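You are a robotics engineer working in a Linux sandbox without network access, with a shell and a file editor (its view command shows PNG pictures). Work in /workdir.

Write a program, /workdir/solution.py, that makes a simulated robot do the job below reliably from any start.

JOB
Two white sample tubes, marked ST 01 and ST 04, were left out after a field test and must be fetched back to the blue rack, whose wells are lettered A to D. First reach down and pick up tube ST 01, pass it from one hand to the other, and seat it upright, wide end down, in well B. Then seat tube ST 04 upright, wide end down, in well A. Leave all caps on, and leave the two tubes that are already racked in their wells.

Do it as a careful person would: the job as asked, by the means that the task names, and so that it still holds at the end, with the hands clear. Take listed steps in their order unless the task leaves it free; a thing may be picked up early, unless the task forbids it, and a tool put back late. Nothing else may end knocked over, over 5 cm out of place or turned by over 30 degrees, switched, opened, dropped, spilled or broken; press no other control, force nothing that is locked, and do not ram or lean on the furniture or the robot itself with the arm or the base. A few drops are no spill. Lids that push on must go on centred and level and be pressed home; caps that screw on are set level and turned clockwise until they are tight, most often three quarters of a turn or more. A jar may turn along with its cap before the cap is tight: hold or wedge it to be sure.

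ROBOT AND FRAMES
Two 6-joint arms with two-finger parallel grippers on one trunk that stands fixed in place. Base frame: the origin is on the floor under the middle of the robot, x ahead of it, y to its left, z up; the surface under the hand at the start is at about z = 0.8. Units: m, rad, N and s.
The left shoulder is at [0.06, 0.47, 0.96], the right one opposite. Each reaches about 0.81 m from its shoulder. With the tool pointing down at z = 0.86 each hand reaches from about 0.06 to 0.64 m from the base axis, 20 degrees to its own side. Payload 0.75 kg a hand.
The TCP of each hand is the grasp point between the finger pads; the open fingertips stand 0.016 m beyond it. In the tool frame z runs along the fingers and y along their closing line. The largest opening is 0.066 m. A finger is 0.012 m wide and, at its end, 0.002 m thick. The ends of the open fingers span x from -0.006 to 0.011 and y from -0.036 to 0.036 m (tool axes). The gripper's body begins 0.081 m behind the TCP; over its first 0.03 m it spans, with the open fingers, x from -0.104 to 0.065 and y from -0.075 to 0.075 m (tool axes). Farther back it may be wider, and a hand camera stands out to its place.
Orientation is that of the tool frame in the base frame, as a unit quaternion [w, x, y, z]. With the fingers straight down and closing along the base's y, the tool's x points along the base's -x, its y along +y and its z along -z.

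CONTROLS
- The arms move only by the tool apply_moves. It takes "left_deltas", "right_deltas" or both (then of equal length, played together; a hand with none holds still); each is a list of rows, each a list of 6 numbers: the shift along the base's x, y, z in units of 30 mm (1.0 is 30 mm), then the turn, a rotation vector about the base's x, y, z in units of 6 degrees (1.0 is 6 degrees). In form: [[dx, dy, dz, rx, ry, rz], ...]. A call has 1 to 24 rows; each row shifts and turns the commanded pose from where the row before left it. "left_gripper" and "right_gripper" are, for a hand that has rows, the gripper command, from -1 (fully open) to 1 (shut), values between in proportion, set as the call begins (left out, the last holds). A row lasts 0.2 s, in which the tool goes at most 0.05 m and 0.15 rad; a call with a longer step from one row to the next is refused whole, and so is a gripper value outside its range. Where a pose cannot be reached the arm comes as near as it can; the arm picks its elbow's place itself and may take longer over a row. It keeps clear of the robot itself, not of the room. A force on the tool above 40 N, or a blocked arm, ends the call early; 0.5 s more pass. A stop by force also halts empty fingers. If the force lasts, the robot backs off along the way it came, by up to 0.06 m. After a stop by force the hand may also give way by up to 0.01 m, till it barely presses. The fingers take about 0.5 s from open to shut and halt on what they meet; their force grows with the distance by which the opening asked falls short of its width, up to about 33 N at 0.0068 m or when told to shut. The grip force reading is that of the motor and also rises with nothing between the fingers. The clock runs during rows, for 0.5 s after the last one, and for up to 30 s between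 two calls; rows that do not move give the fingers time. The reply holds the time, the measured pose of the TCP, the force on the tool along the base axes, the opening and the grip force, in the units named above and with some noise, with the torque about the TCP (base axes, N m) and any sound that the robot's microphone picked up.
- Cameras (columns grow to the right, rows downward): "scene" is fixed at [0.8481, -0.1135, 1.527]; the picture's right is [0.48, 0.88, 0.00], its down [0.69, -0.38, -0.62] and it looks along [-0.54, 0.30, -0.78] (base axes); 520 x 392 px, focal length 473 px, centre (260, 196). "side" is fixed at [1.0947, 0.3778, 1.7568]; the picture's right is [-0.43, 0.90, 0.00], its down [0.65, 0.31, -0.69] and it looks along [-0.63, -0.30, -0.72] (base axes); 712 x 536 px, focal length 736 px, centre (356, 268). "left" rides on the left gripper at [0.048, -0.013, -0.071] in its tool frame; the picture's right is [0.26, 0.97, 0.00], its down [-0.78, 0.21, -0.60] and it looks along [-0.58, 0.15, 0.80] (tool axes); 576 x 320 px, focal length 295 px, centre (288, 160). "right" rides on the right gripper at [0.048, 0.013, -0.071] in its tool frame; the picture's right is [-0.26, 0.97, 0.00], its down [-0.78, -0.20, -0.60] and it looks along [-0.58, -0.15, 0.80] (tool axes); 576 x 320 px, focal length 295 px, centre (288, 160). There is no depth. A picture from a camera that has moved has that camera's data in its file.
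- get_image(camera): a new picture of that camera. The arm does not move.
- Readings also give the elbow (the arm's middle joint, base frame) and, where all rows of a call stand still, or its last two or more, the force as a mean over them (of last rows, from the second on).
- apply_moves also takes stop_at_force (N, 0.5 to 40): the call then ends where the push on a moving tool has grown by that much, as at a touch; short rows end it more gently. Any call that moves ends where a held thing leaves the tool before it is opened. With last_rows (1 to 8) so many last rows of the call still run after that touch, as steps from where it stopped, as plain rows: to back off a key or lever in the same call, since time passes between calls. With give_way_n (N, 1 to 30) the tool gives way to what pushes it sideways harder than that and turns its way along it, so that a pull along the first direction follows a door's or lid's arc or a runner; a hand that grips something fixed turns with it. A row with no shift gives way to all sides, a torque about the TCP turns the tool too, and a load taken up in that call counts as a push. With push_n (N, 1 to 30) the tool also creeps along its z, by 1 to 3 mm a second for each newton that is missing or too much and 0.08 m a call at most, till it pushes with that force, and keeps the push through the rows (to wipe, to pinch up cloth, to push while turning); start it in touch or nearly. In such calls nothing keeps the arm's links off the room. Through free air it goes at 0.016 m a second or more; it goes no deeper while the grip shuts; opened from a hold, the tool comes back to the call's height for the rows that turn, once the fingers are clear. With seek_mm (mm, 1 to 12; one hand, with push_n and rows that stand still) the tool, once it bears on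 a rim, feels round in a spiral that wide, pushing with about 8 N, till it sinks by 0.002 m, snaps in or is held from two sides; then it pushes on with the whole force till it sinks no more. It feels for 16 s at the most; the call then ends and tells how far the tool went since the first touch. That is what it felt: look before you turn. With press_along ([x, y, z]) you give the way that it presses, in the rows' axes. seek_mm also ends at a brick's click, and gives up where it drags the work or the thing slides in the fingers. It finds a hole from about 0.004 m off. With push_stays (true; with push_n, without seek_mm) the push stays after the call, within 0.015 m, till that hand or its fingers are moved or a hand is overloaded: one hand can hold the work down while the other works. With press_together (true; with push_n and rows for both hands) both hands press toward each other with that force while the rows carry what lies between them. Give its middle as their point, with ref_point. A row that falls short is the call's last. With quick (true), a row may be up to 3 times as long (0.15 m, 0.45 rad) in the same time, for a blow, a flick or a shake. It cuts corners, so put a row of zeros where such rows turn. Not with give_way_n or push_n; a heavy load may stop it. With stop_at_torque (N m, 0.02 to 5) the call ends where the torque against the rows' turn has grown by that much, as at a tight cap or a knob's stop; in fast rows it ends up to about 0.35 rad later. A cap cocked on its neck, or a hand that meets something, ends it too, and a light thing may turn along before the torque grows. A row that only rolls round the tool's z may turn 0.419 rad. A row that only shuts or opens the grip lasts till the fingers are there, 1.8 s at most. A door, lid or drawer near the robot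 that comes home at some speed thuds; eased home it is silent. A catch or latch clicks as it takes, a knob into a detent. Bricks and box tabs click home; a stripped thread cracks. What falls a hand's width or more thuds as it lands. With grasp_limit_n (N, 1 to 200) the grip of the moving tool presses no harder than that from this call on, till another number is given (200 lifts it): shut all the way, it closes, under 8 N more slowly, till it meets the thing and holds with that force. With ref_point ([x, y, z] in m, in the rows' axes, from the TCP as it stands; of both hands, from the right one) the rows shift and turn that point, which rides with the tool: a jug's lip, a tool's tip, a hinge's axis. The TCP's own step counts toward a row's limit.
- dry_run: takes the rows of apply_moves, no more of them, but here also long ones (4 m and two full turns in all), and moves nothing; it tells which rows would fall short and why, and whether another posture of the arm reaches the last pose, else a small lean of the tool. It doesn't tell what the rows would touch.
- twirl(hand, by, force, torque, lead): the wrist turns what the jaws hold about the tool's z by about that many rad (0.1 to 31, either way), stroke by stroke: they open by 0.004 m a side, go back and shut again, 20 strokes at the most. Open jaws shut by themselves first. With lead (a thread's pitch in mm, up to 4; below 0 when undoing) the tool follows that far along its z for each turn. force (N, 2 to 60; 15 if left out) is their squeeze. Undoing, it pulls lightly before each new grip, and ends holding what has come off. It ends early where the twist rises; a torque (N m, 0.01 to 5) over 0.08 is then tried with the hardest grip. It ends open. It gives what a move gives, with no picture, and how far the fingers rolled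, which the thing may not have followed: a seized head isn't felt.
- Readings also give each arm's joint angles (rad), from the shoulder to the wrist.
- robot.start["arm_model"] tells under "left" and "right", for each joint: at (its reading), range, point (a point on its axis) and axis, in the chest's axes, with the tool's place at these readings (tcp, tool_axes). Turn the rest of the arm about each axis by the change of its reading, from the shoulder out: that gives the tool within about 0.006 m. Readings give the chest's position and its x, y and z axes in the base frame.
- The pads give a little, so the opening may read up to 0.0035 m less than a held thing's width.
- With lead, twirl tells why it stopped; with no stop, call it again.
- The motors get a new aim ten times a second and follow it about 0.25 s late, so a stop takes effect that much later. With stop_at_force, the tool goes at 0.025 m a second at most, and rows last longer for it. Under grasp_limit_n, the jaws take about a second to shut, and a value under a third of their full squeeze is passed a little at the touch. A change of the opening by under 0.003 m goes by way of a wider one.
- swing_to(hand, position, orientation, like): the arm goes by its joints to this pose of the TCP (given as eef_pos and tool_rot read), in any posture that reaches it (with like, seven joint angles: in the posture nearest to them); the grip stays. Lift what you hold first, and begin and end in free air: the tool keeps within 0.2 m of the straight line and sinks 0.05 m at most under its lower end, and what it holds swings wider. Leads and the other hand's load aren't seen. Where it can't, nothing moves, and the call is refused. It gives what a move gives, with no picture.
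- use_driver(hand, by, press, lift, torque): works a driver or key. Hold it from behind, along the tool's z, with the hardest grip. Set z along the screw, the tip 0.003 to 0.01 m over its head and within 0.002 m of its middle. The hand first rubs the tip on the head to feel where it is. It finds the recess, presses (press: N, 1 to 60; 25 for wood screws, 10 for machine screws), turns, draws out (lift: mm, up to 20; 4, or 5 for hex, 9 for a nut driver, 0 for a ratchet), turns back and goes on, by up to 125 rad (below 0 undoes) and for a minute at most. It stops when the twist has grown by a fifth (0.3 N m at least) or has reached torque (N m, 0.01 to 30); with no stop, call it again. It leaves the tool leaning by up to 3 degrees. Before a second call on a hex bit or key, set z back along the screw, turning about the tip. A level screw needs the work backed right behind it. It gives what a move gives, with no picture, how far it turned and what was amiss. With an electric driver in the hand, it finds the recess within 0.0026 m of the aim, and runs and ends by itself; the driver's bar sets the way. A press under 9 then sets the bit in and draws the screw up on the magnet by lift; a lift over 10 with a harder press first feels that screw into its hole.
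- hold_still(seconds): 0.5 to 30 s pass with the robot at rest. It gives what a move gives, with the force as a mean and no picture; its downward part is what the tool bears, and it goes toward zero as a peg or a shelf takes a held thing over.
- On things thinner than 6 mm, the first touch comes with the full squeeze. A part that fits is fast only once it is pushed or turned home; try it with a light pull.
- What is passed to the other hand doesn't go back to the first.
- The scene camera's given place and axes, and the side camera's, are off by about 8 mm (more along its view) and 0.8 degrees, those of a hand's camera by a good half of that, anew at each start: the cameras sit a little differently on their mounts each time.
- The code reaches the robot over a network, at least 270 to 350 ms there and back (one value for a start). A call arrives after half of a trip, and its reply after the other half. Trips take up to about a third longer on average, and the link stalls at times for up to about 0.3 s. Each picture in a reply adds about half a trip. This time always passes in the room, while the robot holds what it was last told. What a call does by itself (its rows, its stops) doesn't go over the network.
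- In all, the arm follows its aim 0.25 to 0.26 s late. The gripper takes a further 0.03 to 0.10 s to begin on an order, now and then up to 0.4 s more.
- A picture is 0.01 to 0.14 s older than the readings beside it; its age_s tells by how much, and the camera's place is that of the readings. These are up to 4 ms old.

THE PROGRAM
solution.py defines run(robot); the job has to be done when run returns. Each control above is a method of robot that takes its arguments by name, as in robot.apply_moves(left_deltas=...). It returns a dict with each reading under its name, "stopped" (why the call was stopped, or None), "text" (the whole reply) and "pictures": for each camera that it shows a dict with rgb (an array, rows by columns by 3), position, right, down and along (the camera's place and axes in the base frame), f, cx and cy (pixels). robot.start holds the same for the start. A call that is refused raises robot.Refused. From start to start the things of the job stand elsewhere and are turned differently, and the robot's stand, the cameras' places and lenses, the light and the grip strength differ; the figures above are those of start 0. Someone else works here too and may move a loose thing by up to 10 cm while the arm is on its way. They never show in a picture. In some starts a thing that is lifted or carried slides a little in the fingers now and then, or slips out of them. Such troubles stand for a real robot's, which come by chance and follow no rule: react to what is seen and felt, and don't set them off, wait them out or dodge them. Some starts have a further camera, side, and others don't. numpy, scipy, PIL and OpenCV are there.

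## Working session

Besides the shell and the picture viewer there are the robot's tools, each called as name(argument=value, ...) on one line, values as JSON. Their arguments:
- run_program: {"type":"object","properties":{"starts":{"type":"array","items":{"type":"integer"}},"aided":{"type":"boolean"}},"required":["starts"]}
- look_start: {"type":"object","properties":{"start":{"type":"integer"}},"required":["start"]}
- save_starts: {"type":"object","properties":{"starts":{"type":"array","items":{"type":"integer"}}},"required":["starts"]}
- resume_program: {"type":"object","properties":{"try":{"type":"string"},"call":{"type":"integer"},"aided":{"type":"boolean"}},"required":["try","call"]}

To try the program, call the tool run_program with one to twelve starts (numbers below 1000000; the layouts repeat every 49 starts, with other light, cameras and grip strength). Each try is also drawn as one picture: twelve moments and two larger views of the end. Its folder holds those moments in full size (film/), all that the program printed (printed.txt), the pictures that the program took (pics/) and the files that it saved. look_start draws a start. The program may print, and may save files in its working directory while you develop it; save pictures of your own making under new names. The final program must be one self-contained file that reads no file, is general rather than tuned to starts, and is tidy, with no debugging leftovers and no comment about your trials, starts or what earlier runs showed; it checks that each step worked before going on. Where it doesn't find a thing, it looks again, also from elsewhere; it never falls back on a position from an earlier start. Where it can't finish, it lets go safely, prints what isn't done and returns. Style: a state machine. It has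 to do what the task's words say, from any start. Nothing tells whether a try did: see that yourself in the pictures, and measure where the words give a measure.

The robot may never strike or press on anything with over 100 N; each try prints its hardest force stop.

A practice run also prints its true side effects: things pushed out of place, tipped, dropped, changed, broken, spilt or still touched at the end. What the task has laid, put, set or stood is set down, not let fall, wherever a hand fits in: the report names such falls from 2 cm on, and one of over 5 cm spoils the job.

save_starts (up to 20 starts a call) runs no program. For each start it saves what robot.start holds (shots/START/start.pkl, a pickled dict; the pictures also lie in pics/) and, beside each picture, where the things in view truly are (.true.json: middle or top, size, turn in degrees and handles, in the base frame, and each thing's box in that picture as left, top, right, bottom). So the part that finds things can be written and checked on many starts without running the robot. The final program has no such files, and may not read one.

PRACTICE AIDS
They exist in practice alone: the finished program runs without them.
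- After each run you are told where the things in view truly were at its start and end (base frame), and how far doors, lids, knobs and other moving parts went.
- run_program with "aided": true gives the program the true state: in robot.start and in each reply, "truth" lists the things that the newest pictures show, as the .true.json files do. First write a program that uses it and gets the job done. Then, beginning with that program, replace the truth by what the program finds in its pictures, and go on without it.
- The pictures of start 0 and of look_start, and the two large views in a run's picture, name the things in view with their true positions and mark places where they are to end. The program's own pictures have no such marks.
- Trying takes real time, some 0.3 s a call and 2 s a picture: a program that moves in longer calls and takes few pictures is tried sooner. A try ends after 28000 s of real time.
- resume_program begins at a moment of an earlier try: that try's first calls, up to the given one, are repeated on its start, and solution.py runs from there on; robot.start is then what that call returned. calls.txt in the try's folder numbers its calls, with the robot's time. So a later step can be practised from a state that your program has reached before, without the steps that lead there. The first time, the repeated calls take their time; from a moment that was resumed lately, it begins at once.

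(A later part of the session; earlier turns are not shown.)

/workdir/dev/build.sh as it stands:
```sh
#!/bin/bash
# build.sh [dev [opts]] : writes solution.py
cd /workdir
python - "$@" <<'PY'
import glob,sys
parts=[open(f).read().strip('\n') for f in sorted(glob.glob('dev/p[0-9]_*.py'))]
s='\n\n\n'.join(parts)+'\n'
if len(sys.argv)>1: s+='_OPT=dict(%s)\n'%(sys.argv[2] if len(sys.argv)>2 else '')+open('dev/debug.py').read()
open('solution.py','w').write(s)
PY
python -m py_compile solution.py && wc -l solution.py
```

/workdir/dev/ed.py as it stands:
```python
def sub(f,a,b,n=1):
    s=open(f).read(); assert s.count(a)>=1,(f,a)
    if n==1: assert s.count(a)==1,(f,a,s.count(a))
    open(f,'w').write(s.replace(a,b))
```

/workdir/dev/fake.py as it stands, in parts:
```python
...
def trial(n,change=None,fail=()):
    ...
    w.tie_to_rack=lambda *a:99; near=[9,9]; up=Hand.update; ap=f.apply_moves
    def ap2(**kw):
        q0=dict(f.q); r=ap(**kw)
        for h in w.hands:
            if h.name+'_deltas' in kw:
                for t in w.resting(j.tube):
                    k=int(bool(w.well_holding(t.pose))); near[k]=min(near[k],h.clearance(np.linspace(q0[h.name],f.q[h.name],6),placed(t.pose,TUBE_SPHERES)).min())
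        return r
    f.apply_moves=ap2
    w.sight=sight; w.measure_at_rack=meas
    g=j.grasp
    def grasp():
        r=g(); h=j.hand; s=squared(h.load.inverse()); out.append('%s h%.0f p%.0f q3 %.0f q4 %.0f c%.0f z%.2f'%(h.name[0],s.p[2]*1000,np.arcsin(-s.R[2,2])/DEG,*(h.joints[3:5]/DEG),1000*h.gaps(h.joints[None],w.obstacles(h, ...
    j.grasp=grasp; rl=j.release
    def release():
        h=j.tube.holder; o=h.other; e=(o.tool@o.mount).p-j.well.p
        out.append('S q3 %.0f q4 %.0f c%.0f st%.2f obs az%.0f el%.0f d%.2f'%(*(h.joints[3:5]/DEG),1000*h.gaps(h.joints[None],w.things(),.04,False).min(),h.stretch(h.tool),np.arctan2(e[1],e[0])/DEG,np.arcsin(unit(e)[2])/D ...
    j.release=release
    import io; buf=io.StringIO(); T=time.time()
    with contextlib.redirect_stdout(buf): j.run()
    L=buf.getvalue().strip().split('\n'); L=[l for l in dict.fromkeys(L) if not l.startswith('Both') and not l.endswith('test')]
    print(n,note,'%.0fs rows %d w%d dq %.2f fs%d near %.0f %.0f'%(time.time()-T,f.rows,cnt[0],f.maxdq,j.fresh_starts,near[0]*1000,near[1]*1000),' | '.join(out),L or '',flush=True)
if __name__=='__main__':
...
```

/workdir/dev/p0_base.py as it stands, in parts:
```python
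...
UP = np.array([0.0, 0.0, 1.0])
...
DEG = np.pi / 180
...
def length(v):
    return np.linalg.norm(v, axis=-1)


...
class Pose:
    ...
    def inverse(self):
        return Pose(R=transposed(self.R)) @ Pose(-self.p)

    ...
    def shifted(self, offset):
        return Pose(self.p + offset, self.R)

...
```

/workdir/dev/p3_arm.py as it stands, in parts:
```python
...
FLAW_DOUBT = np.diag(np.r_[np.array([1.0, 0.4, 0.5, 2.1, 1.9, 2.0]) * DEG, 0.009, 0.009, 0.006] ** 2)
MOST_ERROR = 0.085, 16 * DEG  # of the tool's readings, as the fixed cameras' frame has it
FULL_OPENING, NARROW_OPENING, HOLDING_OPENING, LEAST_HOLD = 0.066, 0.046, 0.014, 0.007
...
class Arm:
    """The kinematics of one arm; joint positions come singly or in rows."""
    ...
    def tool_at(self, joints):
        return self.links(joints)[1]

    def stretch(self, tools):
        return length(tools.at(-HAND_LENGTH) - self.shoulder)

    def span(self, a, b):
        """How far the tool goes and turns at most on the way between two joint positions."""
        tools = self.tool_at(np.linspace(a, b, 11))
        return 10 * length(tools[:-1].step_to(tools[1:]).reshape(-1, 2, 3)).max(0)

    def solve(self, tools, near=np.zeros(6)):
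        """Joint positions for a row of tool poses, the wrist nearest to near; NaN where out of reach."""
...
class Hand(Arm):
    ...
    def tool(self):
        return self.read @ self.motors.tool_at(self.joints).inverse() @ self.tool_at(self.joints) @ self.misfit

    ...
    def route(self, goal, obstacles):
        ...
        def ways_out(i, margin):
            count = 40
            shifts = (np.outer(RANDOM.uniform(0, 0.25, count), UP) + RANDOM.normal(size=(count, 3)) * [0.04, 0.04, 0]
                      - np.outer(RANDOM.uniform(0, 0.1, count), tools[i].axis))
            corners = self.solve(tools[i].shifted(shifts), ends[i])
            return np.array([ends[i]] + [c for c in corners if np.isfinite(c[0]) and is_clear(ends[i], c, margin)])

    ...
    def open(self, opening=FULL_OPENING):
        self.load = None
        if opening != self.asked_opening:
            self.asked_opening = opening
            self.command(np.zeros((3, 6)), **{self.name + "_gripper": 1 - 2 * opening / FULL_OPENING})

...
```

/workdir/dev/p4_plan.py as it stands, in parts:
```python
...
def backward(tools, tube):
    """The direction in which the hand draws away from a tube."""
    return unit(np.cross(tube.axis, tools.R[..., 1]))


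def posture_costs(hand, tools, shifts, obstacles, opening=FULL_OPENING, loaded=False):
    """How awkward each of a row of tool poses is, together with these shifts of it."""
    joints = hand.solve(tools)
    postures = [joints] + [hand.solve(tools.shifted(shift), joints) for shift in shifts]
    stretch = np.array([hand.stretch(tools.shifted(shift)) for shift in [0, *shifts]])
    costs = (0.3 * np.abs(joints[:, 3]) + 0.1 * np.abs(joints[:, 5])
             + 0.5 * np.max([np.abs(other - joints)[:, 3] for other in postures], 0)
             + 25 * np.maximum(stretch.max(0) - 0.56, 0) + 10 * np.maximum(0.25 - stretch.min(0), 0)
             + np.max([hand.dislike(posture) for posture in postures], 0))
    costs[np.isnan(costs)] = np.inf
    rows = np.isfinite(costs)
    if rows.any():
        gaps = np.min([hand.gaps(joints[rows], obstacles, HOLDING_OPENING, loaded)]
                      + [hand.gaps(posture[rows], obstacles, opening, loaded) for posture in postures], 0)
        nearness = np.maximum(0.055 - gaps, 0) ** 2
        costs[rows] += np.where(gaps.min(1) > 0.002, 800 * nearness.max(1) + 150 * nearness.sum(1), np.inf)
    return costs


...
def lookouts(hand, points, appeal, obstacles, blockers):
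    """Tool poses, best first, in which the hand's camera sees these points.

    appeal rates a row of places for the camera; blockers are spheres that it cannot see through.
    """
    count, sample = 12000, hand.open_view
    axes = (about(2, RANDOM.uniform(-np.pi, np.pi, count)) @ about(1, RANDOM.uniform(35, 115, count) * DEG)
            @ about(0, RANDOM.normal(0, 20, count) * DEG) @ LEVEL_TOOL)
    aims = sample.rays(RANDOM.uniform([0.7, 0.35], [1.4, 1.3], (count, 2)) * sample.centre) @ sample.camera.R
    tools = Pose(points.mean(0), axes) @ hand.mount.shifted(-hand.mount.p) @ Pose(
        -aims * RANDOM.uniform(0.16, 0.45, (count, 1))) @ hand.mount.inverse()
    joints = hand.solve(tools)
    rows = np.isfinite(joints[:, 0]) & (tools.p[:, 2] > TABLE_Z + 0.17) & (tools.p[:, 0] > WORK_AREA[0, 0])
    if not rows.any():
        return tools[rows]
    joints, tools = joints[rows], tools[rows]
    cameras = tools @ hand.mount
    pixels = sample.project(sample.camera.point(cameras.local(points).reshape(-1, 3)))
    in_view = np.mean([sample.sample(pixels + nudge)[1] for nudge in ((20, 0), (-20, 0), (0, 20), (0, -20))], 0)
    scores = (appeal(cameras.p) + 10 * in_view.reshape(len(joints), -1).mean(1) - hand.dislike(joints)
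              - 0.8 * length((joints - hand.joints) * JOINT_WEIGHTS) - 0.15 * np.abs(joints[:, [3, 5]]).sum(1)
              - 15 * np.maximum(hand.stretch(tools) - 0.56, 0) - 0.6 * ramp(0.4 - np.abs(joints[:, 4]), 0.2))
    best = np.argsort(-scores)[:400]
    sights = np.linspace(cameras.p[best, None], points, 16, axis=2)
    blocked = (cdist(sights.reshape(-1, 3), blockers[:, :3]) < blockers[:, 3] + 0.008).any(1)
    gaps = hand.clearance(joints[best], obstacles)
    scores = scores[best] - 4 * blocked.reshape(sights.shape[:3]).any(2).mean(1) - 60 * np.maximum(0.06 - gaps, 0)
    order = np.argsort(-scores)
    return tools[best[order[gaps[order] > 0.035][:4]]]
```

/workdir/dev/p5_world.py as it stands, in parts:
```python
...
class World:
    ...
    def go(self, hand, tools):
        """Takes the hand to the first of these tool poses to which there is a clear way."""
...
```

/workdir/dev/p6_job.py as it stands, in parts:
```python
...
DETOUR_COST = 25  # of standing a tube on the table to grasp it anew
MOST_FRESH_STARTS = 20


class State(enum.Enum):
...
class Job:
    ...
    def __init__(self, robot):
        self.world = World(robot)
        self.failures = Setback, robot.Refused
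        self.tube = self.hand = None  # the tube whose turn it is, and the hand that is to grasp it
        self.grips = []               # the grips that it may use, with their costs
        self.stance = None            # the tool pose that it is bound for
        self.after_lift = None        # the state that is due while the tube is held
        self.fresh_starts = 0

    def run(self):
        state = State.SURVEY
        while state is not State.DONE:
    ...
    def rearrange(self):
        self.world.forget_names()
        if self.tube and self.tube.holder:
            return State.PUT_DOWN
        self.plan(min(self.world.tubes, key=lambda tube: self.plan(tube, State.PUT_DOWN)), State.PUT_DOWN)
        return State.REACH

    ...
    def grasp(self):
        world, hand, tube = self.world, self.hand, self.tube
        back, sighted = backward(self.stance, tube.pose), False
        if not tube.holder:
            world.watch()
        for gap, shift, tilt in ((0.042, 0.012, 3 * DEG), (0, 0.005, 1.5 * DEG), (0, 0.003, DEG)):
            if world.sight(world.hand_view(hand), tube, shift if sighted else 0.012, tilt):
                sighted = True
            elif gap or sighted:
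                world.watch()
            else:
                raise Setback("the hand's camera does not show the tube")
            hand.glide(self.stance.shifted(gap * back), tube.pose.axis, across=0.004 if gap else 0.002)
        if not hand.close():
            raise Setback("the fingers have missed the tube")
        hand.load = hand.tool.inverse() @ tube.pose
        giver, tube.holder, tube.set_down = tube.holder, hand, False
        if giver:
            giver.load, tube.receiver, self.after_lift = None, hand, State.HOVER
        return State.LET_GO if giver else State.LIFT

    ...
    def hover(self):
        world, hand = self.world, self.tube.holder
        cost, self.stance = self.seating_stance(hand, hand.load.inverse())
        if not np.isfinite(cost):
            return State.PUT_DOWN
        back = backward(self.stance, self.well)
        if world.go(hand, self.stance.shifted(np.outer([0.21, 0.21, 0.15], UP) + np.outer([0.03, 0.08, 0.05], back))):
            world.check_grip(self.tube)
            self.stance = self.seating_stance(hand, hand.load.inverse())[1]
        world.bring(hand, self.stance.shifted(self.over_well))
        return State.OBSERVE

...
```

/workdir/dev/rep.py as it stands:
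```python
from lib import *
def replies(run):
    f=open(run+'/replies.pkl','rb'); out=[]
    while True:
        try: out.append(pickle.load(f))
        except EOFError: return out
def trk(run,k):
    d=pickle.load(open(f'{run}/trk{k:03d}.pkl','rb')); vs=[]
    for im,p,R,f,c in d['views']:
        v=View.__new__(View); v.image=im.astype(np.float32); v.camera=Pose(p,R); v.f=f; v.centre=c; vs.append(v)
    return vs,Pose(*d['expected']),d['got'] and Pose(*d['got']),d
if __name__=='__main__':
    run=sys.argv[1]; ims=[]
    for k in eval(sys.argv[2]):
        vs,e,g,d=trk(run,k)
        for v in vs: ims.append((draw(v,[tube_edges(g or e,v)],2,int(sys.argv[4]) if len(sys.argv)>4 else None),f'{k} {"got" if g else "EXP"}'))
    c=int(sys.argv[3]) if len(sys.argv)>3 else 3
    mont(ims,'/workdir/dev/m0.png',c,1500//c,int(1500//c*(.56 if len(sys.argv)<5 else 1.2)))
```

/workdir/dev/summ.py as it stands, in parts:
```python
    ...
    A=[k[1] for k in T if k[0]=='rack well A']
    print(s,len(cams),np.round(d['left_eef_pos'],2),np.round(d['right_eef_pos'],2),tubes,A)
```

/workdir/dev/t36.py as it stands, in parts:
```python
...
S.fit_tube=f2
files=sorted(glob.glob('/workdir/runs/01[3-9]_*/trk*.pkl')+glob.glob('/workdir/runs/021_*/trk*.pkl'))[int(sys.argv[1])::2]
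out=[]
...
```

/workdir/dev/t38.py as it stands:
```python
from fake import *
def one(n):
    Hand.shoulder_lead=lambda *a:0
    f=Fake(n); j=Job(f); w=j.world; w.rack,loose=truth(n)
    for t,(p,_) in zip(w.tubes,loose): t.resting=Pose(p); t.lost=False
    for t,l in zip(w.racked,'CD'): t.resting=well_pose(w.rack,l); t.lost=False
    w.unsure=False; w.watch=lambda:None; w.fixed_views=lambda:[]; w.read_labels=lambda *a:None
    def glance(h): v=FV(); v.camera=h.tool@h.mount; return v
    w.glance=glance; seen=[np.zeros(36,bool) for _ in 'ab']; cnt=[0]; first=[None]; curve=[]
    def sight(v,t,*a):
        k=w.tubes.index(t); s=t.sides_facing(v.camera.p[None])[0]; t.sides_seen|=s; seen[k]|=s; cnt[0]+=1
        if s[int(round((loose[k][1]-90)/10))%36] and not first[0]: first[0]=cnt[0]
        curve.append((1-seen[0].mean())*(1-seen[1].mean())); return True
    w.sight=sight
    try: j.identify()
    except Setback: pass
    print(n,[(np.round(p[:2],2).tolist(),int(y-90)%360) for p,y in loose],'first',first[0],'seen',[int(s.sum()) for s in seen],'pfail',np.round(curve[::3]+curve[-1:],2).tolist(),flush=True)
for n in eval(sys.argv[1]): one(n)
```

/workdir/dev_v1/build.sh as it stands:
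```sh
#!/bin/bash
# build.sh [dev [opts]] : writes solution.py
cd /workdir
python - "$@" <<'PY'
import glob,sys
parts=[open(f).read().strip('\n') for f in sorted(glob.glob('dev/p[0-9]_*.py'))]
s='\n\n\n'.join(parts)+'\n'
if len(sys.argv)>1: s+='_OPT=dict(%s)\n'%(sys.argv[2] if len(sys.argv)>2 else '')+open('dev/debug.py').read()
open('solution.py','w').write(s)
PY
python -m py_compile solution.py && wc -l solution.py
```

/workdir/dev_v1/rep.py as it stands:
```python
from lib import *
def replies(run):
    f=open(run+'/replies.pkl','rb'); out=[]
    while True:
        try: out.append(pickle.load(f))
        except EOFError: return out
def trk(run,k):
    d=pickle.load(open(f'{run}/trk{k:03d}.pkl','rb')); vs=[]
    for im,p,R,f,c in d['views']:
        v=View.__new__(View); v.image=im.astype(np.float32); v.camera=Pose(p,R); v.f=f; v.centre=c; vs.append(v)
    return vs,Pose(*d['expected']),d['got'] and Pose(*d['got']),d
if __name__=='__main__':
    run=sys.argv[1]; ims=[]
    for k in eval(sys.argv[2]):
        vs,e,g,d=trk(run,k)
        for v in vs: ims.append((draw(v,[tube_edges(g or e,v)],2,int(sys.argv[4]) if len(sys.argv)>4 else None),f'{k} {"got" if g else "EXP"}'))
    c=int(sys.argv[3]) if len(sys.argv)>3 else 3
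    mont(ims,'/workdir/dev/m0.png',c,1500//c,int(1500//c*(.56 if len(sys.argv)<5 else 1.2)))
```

run_program(starts=[20,22,2], aided=true)

```text
start 20: the program ran to its end; ended at 522 s after 329 calls; force stops 0; side effects: none; picture: runs/023_start20/film.png
truly, at the start (base frame, m): sample tube middle [0.541, 0.165, 0.895], turned 103.0 degrees; rack well B top [0.534, -0.082, 0.808], turned -90.0 degrees; sample tube middle [0.442, 0.07, 0.895], turned 126.0 degrees; rack well A top [0.534, -0.016, 0.808], turned -90.0 degrees; tube cap middle [0.442, 0.07, 0.986], turned 126.0 degrees; tube cap middle [0.534, -0.148, 0.995], turned -80.0 degrees; tube cap middle [0.534, -0.214, 0.995], turned -105.0 degrees; sample tube middle [0.534, -0.148, 0.903], turned -80.0 degrees; gravel stone middle [0.487, 0.776, 0.805], turned 44.0 degrees; gravel stone middle [0.497, 0.789, 0.803], turned -33.0 degrees; pebble middle [0.496, 0.813, 0.804], turned -47.0 degrees; gravel stone middle [0.493, 0.839, 0.805], turned -20.0 degrees; sample tube middle [0.534, -0.214, 0.903], turned -105.0 degrees; pebble middle [0.517, 0.793, 0.804], turned -64.0 degrees; gravel stone middle [0.486, 0.866, 0.804], turned 48.0 degrees; crust crumb middle [0.519, 0.706, 0.803], turned -22.0 degrees
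truly, at the end (base frame, m): sample tube middle [0.534, -0.084, 0.903], turned -43.0 degrees; rack well B top [0.534, -0.082, 0.808], turned -90.0 degrees; sample tube middle [0.534, -0.016, 0.903], turned 88.0 degrees; rack well A top [0.534, -0.016, 0.808], turned -90.0 degrees; tube cap middle [0.534, -0.214, 0.995], turned -105.0 degrees; tube cap middle [0.534, -0.148, 0.995], turned -80.0 degrees; sample tube middle [0.534, -0.214, 0.903], turned -105.0 degrees; tube cap middle [0.534, -0.084, 0.995], turned -43.0 degrees; sample tube middle [0.534, -0.148, 0.903], turned -80.0 degrees; grey rock core middle [0.545, -0.551, 0.809], turned -90.0 degrees; brown rock core middle [0.545, -0.591, 0.809], turned -90.0 degrees; white core tray middle [0.545, -0.59, 0.806], turned -90.0 degrees; tube cap middle [0.534, -0.016, 0.995], turned 88.0 degrees; cream rock core middle [0.545, -0.631, 0.809], turned -90.0 degrees; tester power switch middle [0.736, -0.353, 0.891], turned to -0.0 degrees (shut 0.0, open 18.0)
truly, parts that move: tester power switch turns from 0 (shut) to 18 (open) degrees: -0 at the start, -0 to -0 on the way, -0 at the end; green test button slides from 0 (shut) to 4 (open) mm: -0 at the start, -0 to -0 on the way, -0 at the end
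Both tubes are seated in their wells.

start 22: the program ran to its end; ended at 542 s after 305 calls; force stops 0; side effects: none; picture: runs/023_start22/film.png
truly, at the start (base frame, m): sample tube middle [0.56, 0.172, 0.895], turned 16.0 degrees; rack well B top [0.534, -0.082, 0.808], turned -90.0 degrees; sample tube middle [0.434, 0.119, 0.895], turned 45.0 degrees; rack well A top [0.534, -0.016, 0.808], turned -90.0 degrees; tube cap middle [0.434, 0.119, 0.986], turned 45.0 degrees; tube cap middle [0.56, 0.172, 0.986], turned 16.0 degrees; tube cap middle [0.534, -0.148, 0.995], turned -80.0 degrees; tube cap middle [0.534, -0.214, 0.995], turned -105.0 degrees; sample tube middle [0.534, -0.148, 0.903], turned -80.0 degrees; crust crumb middle [0.505, 0.209, 0.804], turned -71.0 degrees; sample tube middle [0.534, -0.214, 0.903], turned -105.0 degrees; crust crumb middle [0.519, 0.237, 0.804], turned -37.0 degrees; blue tube rack middle [0.53, -0.115, 0.819], turned -90.0 degrees; crust crumb middle [0.555, 0.197, 0.803], turned 88.0 degrees; crust crumb middle [0.564, 0.212, 0.803], turned 82.0 degrees; crust crumb middle [0.554, 0.321, 0.804], turned 0.0 degrees
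truly, at the end (base frame, m): sample tube middle [0.535, -0.084, 0.903], turned -143.0 degrees; rack well B top [0.534, -0.082, 0.808], turned -90.0 degrees; sample tube middle [0.533, -0.016, 0.903], turned 8.0 degrees; rack well A top [0.534, -0.016, 0.808], turned -90.0 degrees; tube cap middle [0.534, -0.214, 0.995], turned -105.0 degrees; tube cap middle [0.534, -0.148, 0.995], turned -80.0 degrees; sample tube middle [0.534, -0.214, 0.903], turned -105.0 degrees; crust crumb middle [0.557, 0.365, 0.804], turned -38.0 degrees; tube cap middle [0.535, -0.084, 0.995], turned -143.0 degrees; crust crumb middle [0.554, 0.321, 0.804], turned 0.0 degrees; crust crumb middle [0.519, 0.237, 0.804], turned -37.0 degrees; sample tube middle [0.534, -0.148, 0.903], turned -80.0 degrees; crust crumb middle [0.505, 0.209, 0.804], turned -71.0 degrees; grey rock core middle [0.545, -0.551, 0.809], turned -90.0 degrees; crust crumb middle [0.584, 0.248, 0.804], turned 28.0 degrees; brown rock core middle [0.545, -0.591, 0.809], turned -90.0 degrees
truly, parts that move: tester power switch turns from 0 (shut) to 18 (open) degrees: -0 at the start, -0 to -0 on the way, -0 at the end
Both tubes are seated in their wells.

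start 2: the program ran to its end; ended at 393 s after 237 calls; force stops 1, the hardest at 40 N; side effects: none; picture: runs/023_start2/film.png
truly, at the start (base frame, m): sample tube middle [0.539, 0.145, 0.895], turned 32.0 degrees; rack well B top [0.534, -0.082, 0.808], turned -90.0 degrees; sample tube middle [0.466, 0.069, 0.895], turned -77.0 degrees; rack well A top [0.534, -0.016, 0.808], turned -90.0 degrees; tube cap middle [0.464, 0.069, 0.987], turned -77.0 degrees; tube cap middle [0.534, -0.148, 0.995], turned -80.0 degrees; tube cap middle [0.534, -0.214, 0.995], turned -105.0 degrees; tube cap middle [0.539, 0.145, 0.986], turned 32.0 degrees; sample tube middle [0.534, -0.148, 0.903], turned -80.0 degrees; sample tube middle [0.534, -0.214, 0.903], turned -105.0 degrees; blue tube rack middle [0.53, -0.115, 0.819], turned -90.0 degrees; crust crumb middle [0.505, 0.209, 0.804], turned -71.0 degrees; crust crumb middle [0.519, 0.237, 0.804], turned -37.0 degrees; crust crumb middle [0.584, 0.248, 0.804], turned 28.0 degrees; crust crumb middle [0.554, 0.321, 0.804], turned 0.0 degrees; crust crumb middle [0.677, 0.041, 0.803], turned 41.0 degrees
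truly, at the end (base frame, m): sample tube middle [0.536, -0.082, 0.903], turned -104.0 degrees; rack well B top [0.534, -0.082, 0.808], turned -90.0 degrees; sample tube middle [0.533, -0.017, 0.903], turned -118.0 degrees; rack well A top [0.534, -0.016, 0.808], turned -90.0 degrees; tube cap middle [0.534, -0.214, 0.995], turned -105.0 degrees; tube cap middle [0.534, -0.148, 0.995], turned -80.0 degrees; sample tube middle [0.534, -0.214, 0.903], turned -105.0 degrees; tube cap middle [0.536, -0.082, 0.995], turned -104.0 degrees; crust crumb middle [0.519, 0.237, 0.804], turned -37.0 degrees; sample tube middle [0.534, -0.148, 0.903], turned -80.0 degrees; grey rock core middle [0.545, -0.551, 0.809], turned -90.0 degrees; crust crumb middle [0.584, 0.248, 0.804], turned 28.0 degrees; brown rock core middle [0.545, -0.591, 0.809], turned -90.0 degrees; white core tray middle [0.545, -0.59, 0.806], turned -90.0 degrees; tube cap middle [0.533, -0.017, 0.995], turned -118.0 degrees; cream rock core middle [0.545, -0.631, 0.809], turned -90.0 degrees
truly, parts that move: tester power switch turns from 0 (shut) to 18 (open) degrees: -0 at the start, -0 to -0 on the way, -0 at the end
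Could not read the labels: the left arm was stopped: stopped in row 19 (left hand): the force on the tool passed its limit at 40 N (the readings are from after the stop); the commanded pose is now the measured one
Both tubes are seated in their wells.
```

```bash
cd /workdir; grep -B22 -A6 "STOPPED" runs/023_start2/log.txt | cut -c1-190; for s in 20 22; do awk '/== REARR/{exit} /route|error|REFUSED|TEXT/' runs/023_start$s/log.txt | cut -c1-130 | sed 's/cpu 0...//' | grep -v "error" ; done
```

```text
  29.9 #20   track 11 r ('like 0.88 23/23', [-0.7, -5.8, -0.2], [-1.0, 0.3, -0.0])
  29.9 #20   label [0.46 0.04 0.8 ] (None, 0)
  29.9 #20   error right [-4.8, -19.3, -3.9] [1.4, 2.2, -1.6] misfit [3.9, -1.3, 2.1]
  29.9 #20   route left 3 cpu 0.1 q [48.2, 24.1, 66.7, -0.7, 89.3, 21.4] p [0.372 0.111 1.007]
  34.3 #21   arrived left miss [0.9, 0.2, 9.6] dq [-0.0, -1.0, -0.3, 0.1, -0.2, 0.4]
  36.9 #22   arrived left miss [-0.4, -1.0, 3.5] dq [0.0, -0.3, -0.2, 0.1, 0.1, 0.1]
  40.1 #24   arrived left miss [0.2, -0.7, 4.0] dq [0.1, -0.3, -0.5, -0.1, 0.2, 0.1]
  43.5 #26   arrived left miss [0.0, -0.1, 4.3] dq [0.0, -0.4, -0.2, -0.1, 0.2, 0.0]
  43.5 #28   track 12 l ('like 0.83 33/38', [-4.1, 2.3, -1.8], [-1.1, -0.3, -0.0])
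  43.5 #28   label [0.46 0.05 0.8 ] ('ST 04', np.float64(1.0))
  43.5 #28   error left [-2.6, -6.4, 4.5] [1.9, 3.5, -4.7] misfit [-2.9, 1.4, -2.2]
  43.5 #28   track 13 l ('like 0.34 22/25', [-1.5, -0.4, 0.7], [0.0, 0.2, -0.0])
  43.5 #28   label [0.53 0.13 0.8 ] None
  43.5 #28   error left [-1.2, -5.9, 3.8] [2.1, 3.5, -4.9] misfit [-2.6, 1.7, -2.0]
  43.5 #28   route left 4 cpu 0.0 q [18.9, 46.9, 32.9, 20.2, 85.4, 140.0] p [0.604 0.195 0.992]
  47.6 #29   arrived left miss [2.5, 1.4, 8.2] dq [-0.2, -0.6, -0.8, -0.3, 0.1, -0.2]
  56.1 #31   arrived left miss [1.8, 0.5, 4.2] dq [-0.2, -0.3, -0.2, 0.3, -0.2, 0.2]
  58.5 #33   arrived left miss [2.7, -1.5, 3.6] dq [0.1, 0.7, -2.0, -0.0, 0.6, 0.4]
  58.5 #35   track 14 l ('like 0.88 33/38', [5.9, -5.6, 2.4], [-0.7, 0.2, -0.0])
  58.5 #35   label [0.54 0.12 0.8 ] (None, 0)
  58.5 #35   error left [-10.5, -9.7, -3.4] [1.5, 1.9, -6.0] misfit [-3.6, 0.8, 0.7]
  58.5 #35   route left 2 cpu 0.0 q [12.4, 33.8, 50.7, 37.5, 83.4, -136.5] p [0.566 0.22  1.049]
  64.9 #36 STOPPED stopped in row 19 (left hand): the force on the tool passed its limit at 40 N (the readings are from after the stop); the commanded pose is now the measured one
  64.9 #36 !! SETBACK the left arm was stopped: stopped in row 19 (left hand): the force on the tool passed its limit at 40 N (the readings are from after the stop); the commanded pose is no
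  64.9 #36 == DRAW_BACK None None
  68.6 #37   glided left lead [-0.3, -3.1, 2.5, 0.7, -0.9, -0.9] miss [-0.8, 0.8, -7.8] [-0.2, 1.0, -0.3]
  70.3 #38   glided right lead [-0.0, -2.0, -0.9, -0.0, 0.0, 0.3] miss [1.1, -0.1, 3.7] [0.0, -0.5, -0.2]
  70.3 #38 == SURVEY None None
  70.3 #39   rack F (86, 95, [0.1, -0.2, 0.5])
   0.0 #4   route left 2 q [41.5, 14.5, 77.0, -0.1, 88.2, -3.7] p [0.385 0.182 1.029]
  13.5 #11   route left 2 q [35.3, 9.2, 81.0, -1.9, 87.2, 0.6] p [0.394 0.237 1.046]
  17.5 #14   route right 2 q [61.6, 28.5, 60.8, -2.7, 75.5, 1.8] p [0.324 0.003 1.002]
  20.8 #17   route right 2 q [43.1, 20.6, 69.3, 6.7, 60.2, -16.0] p [ 0.45  -0.072  1.042]
  25.4 #20   route left 2 q [15.1, 26.9, 67.6, 21.1, 75.5, -115.3] p [0.539 0.265 0.994]
  35.4 #26   route left 2 q [21.8, 26.1, 61.2, -5.2, 70.5, -110.5] p [0.579 0.281 1.031]
  39.6 #29   route left 3 q [48.3, 16.2, 76.8, -1.7, 83.2, 7.7] p [0.357 0.144 1.017]
  49.3 #34   route left 3 q [27.6, 45.4, 27.0, -11.7, 93.0, -128.4] p [0.595 0.237 1.028]
  60.7 #39   route right 2 q [31.5, 26.5, 55.4, 23.2, 94.9, -62.6] p [ 0.432 -0.146  1.056]
  65.6 #42   route right 3 q [51.3, 23.1, 69.6, -8.6, 56.8, -13.8] p [ 0.432 -0.04   1.023]
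  73.9 #47   route left 4 q [39.1, 38.6, 40.9, -1.6, 99.1, -112.0] p [0.467 0.145 1.012]
  82.9 #53   route left 3 q [31.0, 24.0, 66.8, -2.3, 86.8, -1.8] p [0.47  0.232 1.006]
   0.0 #4   route left 2 q [45.4, 10.1, 83.7, -0.6, 86.9, -1.6] p [0.337 0.184 1.024]
   8.7 #7   route left 2 q [9.1, 34.7, 54.2, 22.3, 82.6, -93.1] p [0.581 0.308 0.999]
  19.8 #15   route right 2 q [51.6, 19.0, 66.9, -0.7, 80.3, -8.3] p [ 0.363 -0.082  1.052]
  24.3 #18   route left 2 q [12.6, 44.8, 30.0, 17.5, 101.9, -119.3] p [0.577 0.291 1.022]
  29.2 #21   route left 4 q [73.7, 12.0, 84.3, -22.2, 78.5, 92.8] p [0.242 0.075 1.02 ]
  45.0 #27   route left 2 q [40.5, 9.9, 81.6, -4.2, 81.0, -5.1] p [0.388 0.198 1.04 ]
  51.8 #30   route left 3 q [42.1, 43.0, 38.2, 3.3, 87.0, 164.1] p [0.474 0.071 0.991]
  68.4 #37   route left 3 q [32.7, 22.9, 63.7, -2.8, 89.9, 0.4] p [0.46  0.217 1.032]
  81.8 #42   route right 2 q [41.7, 25.2, 69.6, 17.1, 66.7, -43.9] p [ 0.425 -0.064  1.005]
  87.5 #46   route left 2 q [29.6, 26.3, 59.6, -4.5, 96.3, -1.4] p [0.473 0.248 1.027]
  91.4 #49   route left 3 q [66.5, 29.4, 51.6, -6.5, 98.3, 105.9] p [0.269 0.029 1.043]
 100.2 #53   route left 4 q [29.3, 46.7, 29.3, 2.0, 81.8, -163.9] p [0.595 0.16  1.012]
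```

```bash
cd /workdir/dev; python - <<'E'
from rep import *
R=replies('/workdir/runs/023_start2')
for n in (33,36,37):
    nm,k,r=R[n]; print(n,nm,len(k.get('left_deltas',[])),np.round(np.delete(r['left_joint angles'],2)/DEG,1),r['left_eef_pos'],r['left_ft_force'],r['left_torque'],r['t'])
print(np.round(R[36][1]['left_deltas'],2)[[0,5,10,15,18,-1]]); print(R[36][2]['text'][:700])
a=Arm('left',R[0]); print(np.round(a.limits/DEG))
E
ls /workdir/runs/023_start2/film; sed -n 34,38p /workdir/runs/023_start2/calls.txt | cut -c1-200
```

```text
33 apply_moves 4 [ 18.8  46.2  34.9  20.2  84.8 139.6] [0.6067, 0.2112, 0.9893] [-9.2, 3.3, 0.5] [0.04, 0.39, -0.18] 58.5
36 apply_moves 20 [17.2 45.3 37.5 24.7 85.2 66.2] [0.6011, 0.2154, 0.989] [-28.6, 8.5, -9.2] [-0.2, -0.3, 0.13] 64.9
37 apply_moves 14 [25.9 38.6 33.5 22.5 90.7 78.1] [0.5423, 0.151, 1.0733] [-5.7, 3.4, -10.5] [-0.27, -0.27, 0.1] 68.6
[[-0.01  0.01  0.03  0.04 -0.22 -0.51]
 [-0.02  0.01  0.04  0.04 -0.27 -0.6 ]
 [-0.02  0.01  0.04  0.04 -0.33 -0.68]
 [-0.02  0.01  0.05  0.04 -0.38 -0.74]
 [-0.02  0.02  0.05  0.04 -0.41 -0.76]
 [-0.02  0.02  0.05  0.04 -0.42 -0.77]]
t: 64.9
left_eef_pos: [0.6011, 0.2154, 0.989]
left_tool_rot: [-0.065, -0.399, 0.886, -0.228]
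left_ft_force: [-28.6, 8.5, -9.2]
left_torque: [-0.2, -0.3, 0.13]
left_width: 0.066
left_grip_force: 0.1
left_joint angles: [0.3, 0.791, 0.0, 0.654, 0.431, 1.487, 1.155]
left_elbow: [0.3056, 0.3959, 1.1266]
right_eef_pos: [0.4617, -0.0841, 1.0459]
right_tool_rot: [-0.259, 0.72, -0.6, -0.233]
right_ft_force: [1.1, 0.6, 0.6]
right_torque: [-0.12, -0.06, 0.0]
right_width: 0.0657
right_grip_force: 0.0
right_joint angles: [0.56, 0.436, 0.0, 1.168, 0.648, 1.213, -1.323]
right_elbow: [0.2113, -0.3731, 1.2072]
left joints allow a turn about the tool's z of: [4.189, -1.745]
chest position: [0.0, -0.0, 0.9599]
[[-169.  -98.    8. -169.  -99. -169.]
 [ 169.   64.  172.  169.  120.  169.]]
00_0s.png
01_37s.png
02_94s.png
03_142s.png
04_208s.png
05_237s.png
06_290s.png
07_315s.png
08_332s.png
09_353s.png
10_378s.png
11_393s.png
34 58.9 s get_image
35 59.7 s get_image
36 64.9 s apply_moves
37 68.6 s apply_moves
38 70.3 s apply_moves
```

```bash
cd /workdir/dev; cat > t40.py <<'E'
from rep import *
rows=[]
for run in sorted(glob.glob('/workdir/runs/01[3-9]_*')+glob.glob('/workdir/runs/02[1-9]_*')):
    if not os.path.exists(run+'/replies.pkl'): continue
    R=replies(run)
    for n,(nm,k,r) in enumerate(R[1:],1):
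        for h in ('left','right'):
            if nm=='apply_moves' and h+'_deltas' in k or k.get('hand')==h:
                rows.append((r[h+'_joint angles'][3]/DEG,length(np.array(r[h+'_ft_force'])),run[14:],n,np.round(r[h+'_ft_force']).tolist(),np.round(np.delete(r[h+'_joint angles'],2)/DEG).tolist()))
E=np.array([r[:2] for r in rows])
for lo in range(10,130,10):
    m=(E[:,0]>=lo)&(E[:,0]<lo+10)
    if m.any(): print(lo,m.sum(),np.round(np.percentile(E[m,1],[50,90,99,100])))
for r in sorted(rows,key=lambda r:-r[1])[:14]: print(r[2:])
a=Arm('left',R[0]); print([(e,round(float(a.stretch(a.tool_at(np.array([0,0,e,0,0,0])*DEG))),3)) for e in range(10,80,10)])
E
python t40.py
```

```text
20 8 [23. 32. 34. 34.]
30 52 [31. 35. 36. 36.]
40 138 [26. 32. 38. 39.]
50 862 [11. 28. 33. 35.]
60 824 [13. 25. 29. 32.]
70 576 [18. 23. 25. 28.]
80 442 [17. 21. 24. 25.]
90 482 [16. 19. 22. 24.]
100 657 [14. 17. 19. 29.]
110 383 [11. 16. 18. 19.]
120 390 [12. 15. 17. 18.]
('022_start11', 80, [26.0, -28.0, -5.0], [52.0, 58.0, 44.0, 4.0, 8.0, -6.0])
('019_start8', 270, [32.0, -20.0, 6.0], [34.0, 42.0, 42.0, 51.0, 59.0, -61.0])
('014_start35', 168, [30.0, -21.0, 7.0], [36.0, 41.0, 42.0, 39.0, 58.0, -51.0])
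('021_start4', 183, [32.0, -17.0, 6.0], [29.0, 41.0, 41.0, 68.0, 63.0, -72.0])
('018_start48', 263, [31.0, -17.0, 8.0], [28.0, 39.0, 43.0, 63.0, 63.0, -72.0])
('017_start999999', 250, [32.0, -17.0, 3.0], [32.0, 45.0, 40.0, 61.0, 61.0, -70.0])
('013_start28', 176, [32.0, -14.0, 8.0], [23.0, 36.0, 46.0, 54.0, 62.0, -59.0])
('014_start36', 139, [-28.0, 17.0, -13.0], [34.0, 40.0, 35.0, 41.0, 64.0, -50.0])
('019_start1', 205, [-26.0, 19.0, -15.0], [38.0, 39.0, 33.0, 27.0, 63.0, -33.0])
('023_start22', 19, [-32.0, 8.0, -11.0], [12.0, 45.0, 31.0, 17.0, 102.0, -119.0])
('013_start28', 172, [-30.0, 13.0, -12.0], [26.0, 40.0, 36.0, 50.0, 64.0, -51.0])
('021_start4', 181, [-28.0, 17.0, -12.0], [31.0, 44.0, 30.0, 57.0, 66.0, -63.0])
('022_start12', 452, [30.0, -16.0, 7.0], [29.0, 35.0, 49.0, 53.0, 59.0, -60.0])
('022_start12', 92, [24.0, -25.0, -5.0], [47.0, 50.0, 55.0, 3.0, 13.0, 1.0])
[(10, 0.606), (20, 0.604), (30, 0.598), (40, 0.587), (50, 0.572), (60, 0.552), (70, 0.528)]
```

```bash
cd /workdir/dev; cat > t41.py <<'E'
from rep import *
import re,collections
D=collections.defaultdict(list)
for run in sorted(glob.glob('/workdir/runs/01[3-9]_*')+glob.glob('/workdir/runs/02[1-9]_*')):
    if not os.path.exists(run+'/replies.pkl'): continue
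    R=replies(run); marks=[(int(m.group(1)),m.group(2)) for m in re.finditer(r'#(\d+) == (\w+)',open(run+'/log.txt').read())]
    mx={}
    for n,(nm,k,r) in enumerate(R[1:],1):
        st=[s for c,s in marks if c<n][-1]
        for h in ('left','right'):
            if nm=='apply_moves' and h+'_deltas' in k or k.get('hand')==h:
                mx[st]=max(mx.get(st,(0,0)),(round(float(length(np.array(r[h+'_ft_force'])))),round(r[h+'_joint angles'][3]/DEG)))
    for s in mx: D[s].append(mx[s])
for s in D: print(s,sorted(D[s])[::-1][:9])
E
python t41.py; grep -o "st0\.[0-9]*" fake_all.txt | sort | uniq -c | paste -sd' '
```

```text
IDENTIFY [(35, 31), (33, 32), (32, 40), (31, 57), (26, 70), (24, 72), (24, 56), (23, 63), (22, 61)]
CHOOSE [(32, 45), (31, 50), (30, 49), (30, 46), (29, 53), (29, 50), (26, 58), (25, 69), (24, 65)]
REACH [(32, 55), (32, 46), (32, 41), (31, 47), (31, 46), (30, 50), (30, 49), (30, 36), (29, 55)]
GRASP [(32, 54), (28, 55), (26, 69), (26, 67), (26, 41), (25, 72), (24, 70), (24, 68), (23, 78)]
LIFT [(20, 74), (14, 123), (13, 130), (13, 129), (13, 128), (13, 127), (13, 127), (13, 125), (13, 125)]
PRESENT [(27, 58), (25, 62), (24, 69), (24, 66), (24, 59), (23, 84), (22, 87), (22, 65), (21, 94)]
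LET_GO [(27, 60), (25, 69), (23, 71), (21, 92), (19, 96), (18, 123), (18, 114), (18, 109), (18, 100)]
HOVER [(38, 42), (37, 42), (37, 41), (36, 46), (36, 43), (36, 40), (36, 35), (35, 49), (35, 40)]
OBSERVE [(34, 39), (32, 47), (32, 47), (32, 41), (31, 45), (31, 39), (31, 38), (30, 52), (30, 50)]
ALIGN [(39, 44), (35, 55), (34, 59), (33, 55), (33, 53), (32, 60), (32, 59), (31, 59), (31, 58)]
LOWER [(34, 56), (32, 59), (31, 60), (31, 56), (31, 56), (30, 45), (29, 60), (29, 53), (28, 62)]
RELEASE [(29, 64), (29, 61), (27, 64), (27, 63), (27, 60), (26, 77), (26, 69), (25, 81), (25, 74)]
FINISH [(22, 86), (21, 87), (21, 86), (21, 85), (20, 88), (19, 98), (19, 95), (19, 94), (19, 93)]
DRAW_BACK [(35, 30), (31, 48), (26, 61), (24, 49), (20, 73), (16, 70), (15, 65), (14, 71), (13, 99)]
SURVEY [(30, 55), (24, 64), (23, 69), (22, 60)]
PUT_DOWN [(31, 54), (29, 63), (27, 59), (23, 71), (21, 91), (20, 94), (17, 137), (17, 123)]
      2 st0.47       1 st0.49       2 st0.50       9 st0.52       8 st0.53      13 st0.54      43 st0.55       8 st0.56
```

```bash
cd /workdir/dev; python - <<'E'
from ed import sub
sub('p3_arm.py','''MOST_ERROR =''','''EASY_STRETCH = 0.555  # from shoulder to wrist; in a straighter arm, friction reads as a great force on the tool
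MOST_ERROR =''')
sub('p3_arm.py','''    def span(self, a, b):''','''    def overstretch(self, tools):
        return np.maximum(self.stretch(tools) - EASY_STRETCH, 0)

    def span(self, a, b):''')
sub('p4_plan.py','25 * np.maximum(stretch.max(0) - 0.56, 0)','40 * np.maximum(stretch.max(0) - EASY_STRETCH, 0)')
sub('p4_plan.py','15 * np.maximum(hand.stretch(tools) - 0.56, 0)','60 * hand.overstretch(tools)')
sub('p6_job.py','''        back = backward(self.stance, self.well)
        if world.go(hand, self.stance.shifted(np.outer([0.21, 0.21, 0.15], UP) + np.outer([0.03, 0.08, 0.05], back))):
''','''        halts = self.stance.shifted(0.21 * UP + np.outer([0.03, 0.06, 0.09, 0.12], backward(self.stance, self.well)))
        if world.go(hand, halts[np.argsort(hand.overstretch(halts), kind="stable")]):
''')
sub('p6_job.py','''        self.fresh_starts = 0

''','''        self.fresh_starts = 0
        self.tries_left = 0           # with the present hold on the tube

''')
sub('p6_job.py','''        if self.tube and self.tube.holder:
            return self.after_lift
''','''        if self.tube and self.tube.holder:
            self.tries_left -= 1
            return self.after_lift if self.tries_left > 0 else State.PUT_DOWN
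''')
sub('p6_job.py','''        hand.load = hand.tool.inverse() @ tube.pose
''','''        hand.load, self.tries_left = hand.tool.inverse() @ tube.pose, TRIES_PER_HOLD
''')
sub('p6_job.py','''MOST_FRESH_STARTS = 20
''','''TRIES_PER_HOLD, MOST_FRESH_STARTS = 4, 20
''')
sub('fake.py','''    f.apply_moves=ap2
''','''    f.apply_moves=ap2; f.minel=180
''')
sub('fake.py','''        q0=dict(f.q); r=ap(**kw)
''','''        q0=dict(f.q); r=ap(**kw); f.minel=min(f.minel,*(q[2]/DEG for q in f.q.values()))
''')
sub('fake.py',"""print(n,note,'%.0fs""","""print(n,note,'el%.0f'%f.minel,'%.0fs""")
E
(python fake.py 'range(0,49,2)' > /tmp/a.txt & python fake.py 'range(1,49,2)' > /tmp/b.txt; wait); sort -n /tmp/a.txt /tmp/b.txt > fake_all2.txt; awk '{print $1,$2,$9,$11,$12}' fake_all2.txt | paste -sd'|'; grep "\[" fake_all2.txt | cut -c1-400
```

```text
0 el57 fs0 39 20|1 el57 fs0 47 20|2 el55 fs0 43 19|3 el57 fs1 47 20|4 el52 fs0 76 20|5 el56 fs0 57 20|6 el27 fs0 34 18|7 el57 fs0 40 19|8 el54 fs0 54 20|9 el48 fs0 53 20|10 el34 fs0 40 21|11 el56 fs0 51 21|12 el42 fs0 61 20|13 el57 fs0 32 13|14 el57 fs0 32 16|15 el57 fs0 45 19|16 el57 fs0 33 12|17 el57 fs0 41 15|18 el56 fs0 61 19|19 el47 fs0 73 21|20 el57 fs0 36 19|21 el53 fs0 53 19|22 el50 fs0 50 20|23 el56 fs0 67 19|24 el41 fs0 51 18|25 el58 fs0 50 20|26 el57 fs0 45 20|27 el51 fs0 49 19|28 el48 fs0 50 18|29 el47 fs0 62 21|30 el55 fs0 44 20|31 el51 fs0 54 20|32 el56 fs0 42 20|33 el45 fs0 52 18|34 el58 fs0 53 20|35 el58 fs0 46 20|36 el47 fs0 70 20|37 el32 fs0 40 18|38 el47 fs0 44 18|39 el52 fs0 52 21|40 el55 fs0 51 20|41 el53 fs0 27 15|42 el40 fs0 61 16|43 el56 fs0 33 15|44 el50 fs0 74 19|45 el53 fs0 52 19|46 el58 fs0 57 20|47 el52 fs0 63 20|48 el50 fs0 60 20
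3  el57 12s rows 665 w22 dq 0.11 fs1 near 47 20 l h157 p22 q3 -1 q4 -13 c123 z0.96 | r h91 p15 q3 8 q4 -24 c28 z1.02 | S q3 -85 q4 68 c23 st0.53 obs az108 el35 d0.36 | l h126 p29 q3 1 q4 -20 c111 z0.93 | S q3 67 q4 37 c36 st0.54 obs az-170 el41 d0.32 ['Could not bring the tube over its well: there is no clear way for the right hand']
```

```bash
cd /workdir/dev; python - <<'E'
from ed import sub
sub('p3_arm.py','''            corners = self.solve(tools[i].shifted(shifts), ends[i])
''','''            stops = tools[i].shifted(shifts)
            corners = self.solve(stops[self.overstretch(stops) < self.overstretch(tools[i]) + 0.012], ends[i])
''')
sub('p3_arm.py','''            count = 40
''','''            count = 60
''')
E
(python fake.py 'range(0,49,2)' > /tmp/a.txt & python fake.py 'range(1,49,2)' > /tmp/b.txt; wait); sort -n /tmp/a.txt /tmp/b.txt > fake_all2.txt; awk '{print $1,$2,$9,$11,$12}' fake_all2.txt | paste -sd'|'; grep "\[" fake_all2.txt | cut -c1-400; (python t38.py 'range(0,49,2)' > /tmp/a.txt & python t38.py 'range(1,49,2)' > /tmp/b.txt; wait); sort -n /tmp/a.txt /tmp/b.txt | sed 's/\[(.*)\]//' | awk '{print $1":"$3":"$NF}' | paste -sd' '; cat /tmp/a.txt /tmp/b.txt | sed 's/.*, \([0-9.]*\)\]$/\1/' | awk '{s+=$1} END{print s/NR}'
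```

```text
0 el57 fs0 39 20|1 el59 fs0 47 20|2 el57 fs0 43 19|3 el52 fs0 46 20|4 el56 fs0 62 20|5 el58 fs0 67 20|6 el58 fs0 34 18|7 el57 fs0 40 19|8 el55 fs0 54 20|9 el50 fs0 52 20|10 el56 fs0 44 21|11 el59 fs0 51 21|12 el57 fs0 61 20|13 el57 fs0 31 14|14 el57 fs0 32 15|15 el60 fs0 45 19|16 el53 fs0 33 12|17 el57 fs0 35 16|18 el56 fs0 51 19|19 el39 fs0 47 21|20 el57 fs0 40 19|21 el55 fs0 53 19|22 el57 fs0 51 20|23 el56 fs0 78 19|24 el54 fs0 38 19|25 el56 fs0 50 20|26 el60 fs0 45 20|27 el53 fs0 43 19|28 el57 fs0 37 16|29 el57 fs0 55 21|30 el58 fs0 44 20|31 el51 fs0 86 20|32 el57 fs0 41 20|33 el46 fs0 53 16|34 el58 fs0 65 20|35 el60 fs0 46 20|36 el59 fs0 52 20|37 el58 fs0 40 18|38 el47 fs0 55 16|39 el55 fs0 43 20|40 el58 fs0 57 20|41 el53 fs0 34 14|42 el50 fs0 54 18|43 el57 fs0 33 15|44 el50 fs0 35 19|45 el53 fs0 50 19|46 el58 fs0 57 20|47 el55 fs0 69 20|48 el56 fs0 45 20
0:4:0.0] 1:4:0.0] 2:7:0.06] 3:5:0.0] 4:6:0.0] 5:1:0.0] 6:2:0.01] 7:2:0.06] 8:2:0.0] 9:2:0.01] 10:3:0.0] 11:2:0.0] 12:3:0.0] 13:4:0.01] 14:4:0.06] 15:9:0.0] 16:4:0.04] 17:5:0.01] 18:2:0.0] 19:5:0.0] 20:5:0.03] 21:9:0.01] 22:9:0.02] 23:6:0.0] 24:3:0.0] 25:7:0.0] 26:1:0.0] 27:1:0.0] 28:5:0.0] 29:1:0.01] 30:1:0.02] 31:2:0.0] 32:8:0.0] 33:2:0.0] 34:1:0.0] 35:4:0.0] 36:1:0.01] 37:3:0.0] 38:4:0.0] 39:5:0.0] 40:6:0.0] 41:2:0.04] 42:5:0.0] 43:3:0.02] 44:1:0.0] 45:5:0.01] 46:1:0.01] 47:2:0.0] 48:3:0.0]
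0.00897959
```

```bash
cd /workdir/dev; ./build.sh dev; python -c "
import random; random.seed(3)
print([49*random.randrange(10,20000)+l for l in (0,13,15,16,17,18,19,21,23,24,25,37,41,43)])"
```

```text
2170 solution.py
[382543, 952034, 874322, 209883, 594485, 970169, 761626, 933128, 105716, 972870, 21634, 753902, 416933, 884885]
```

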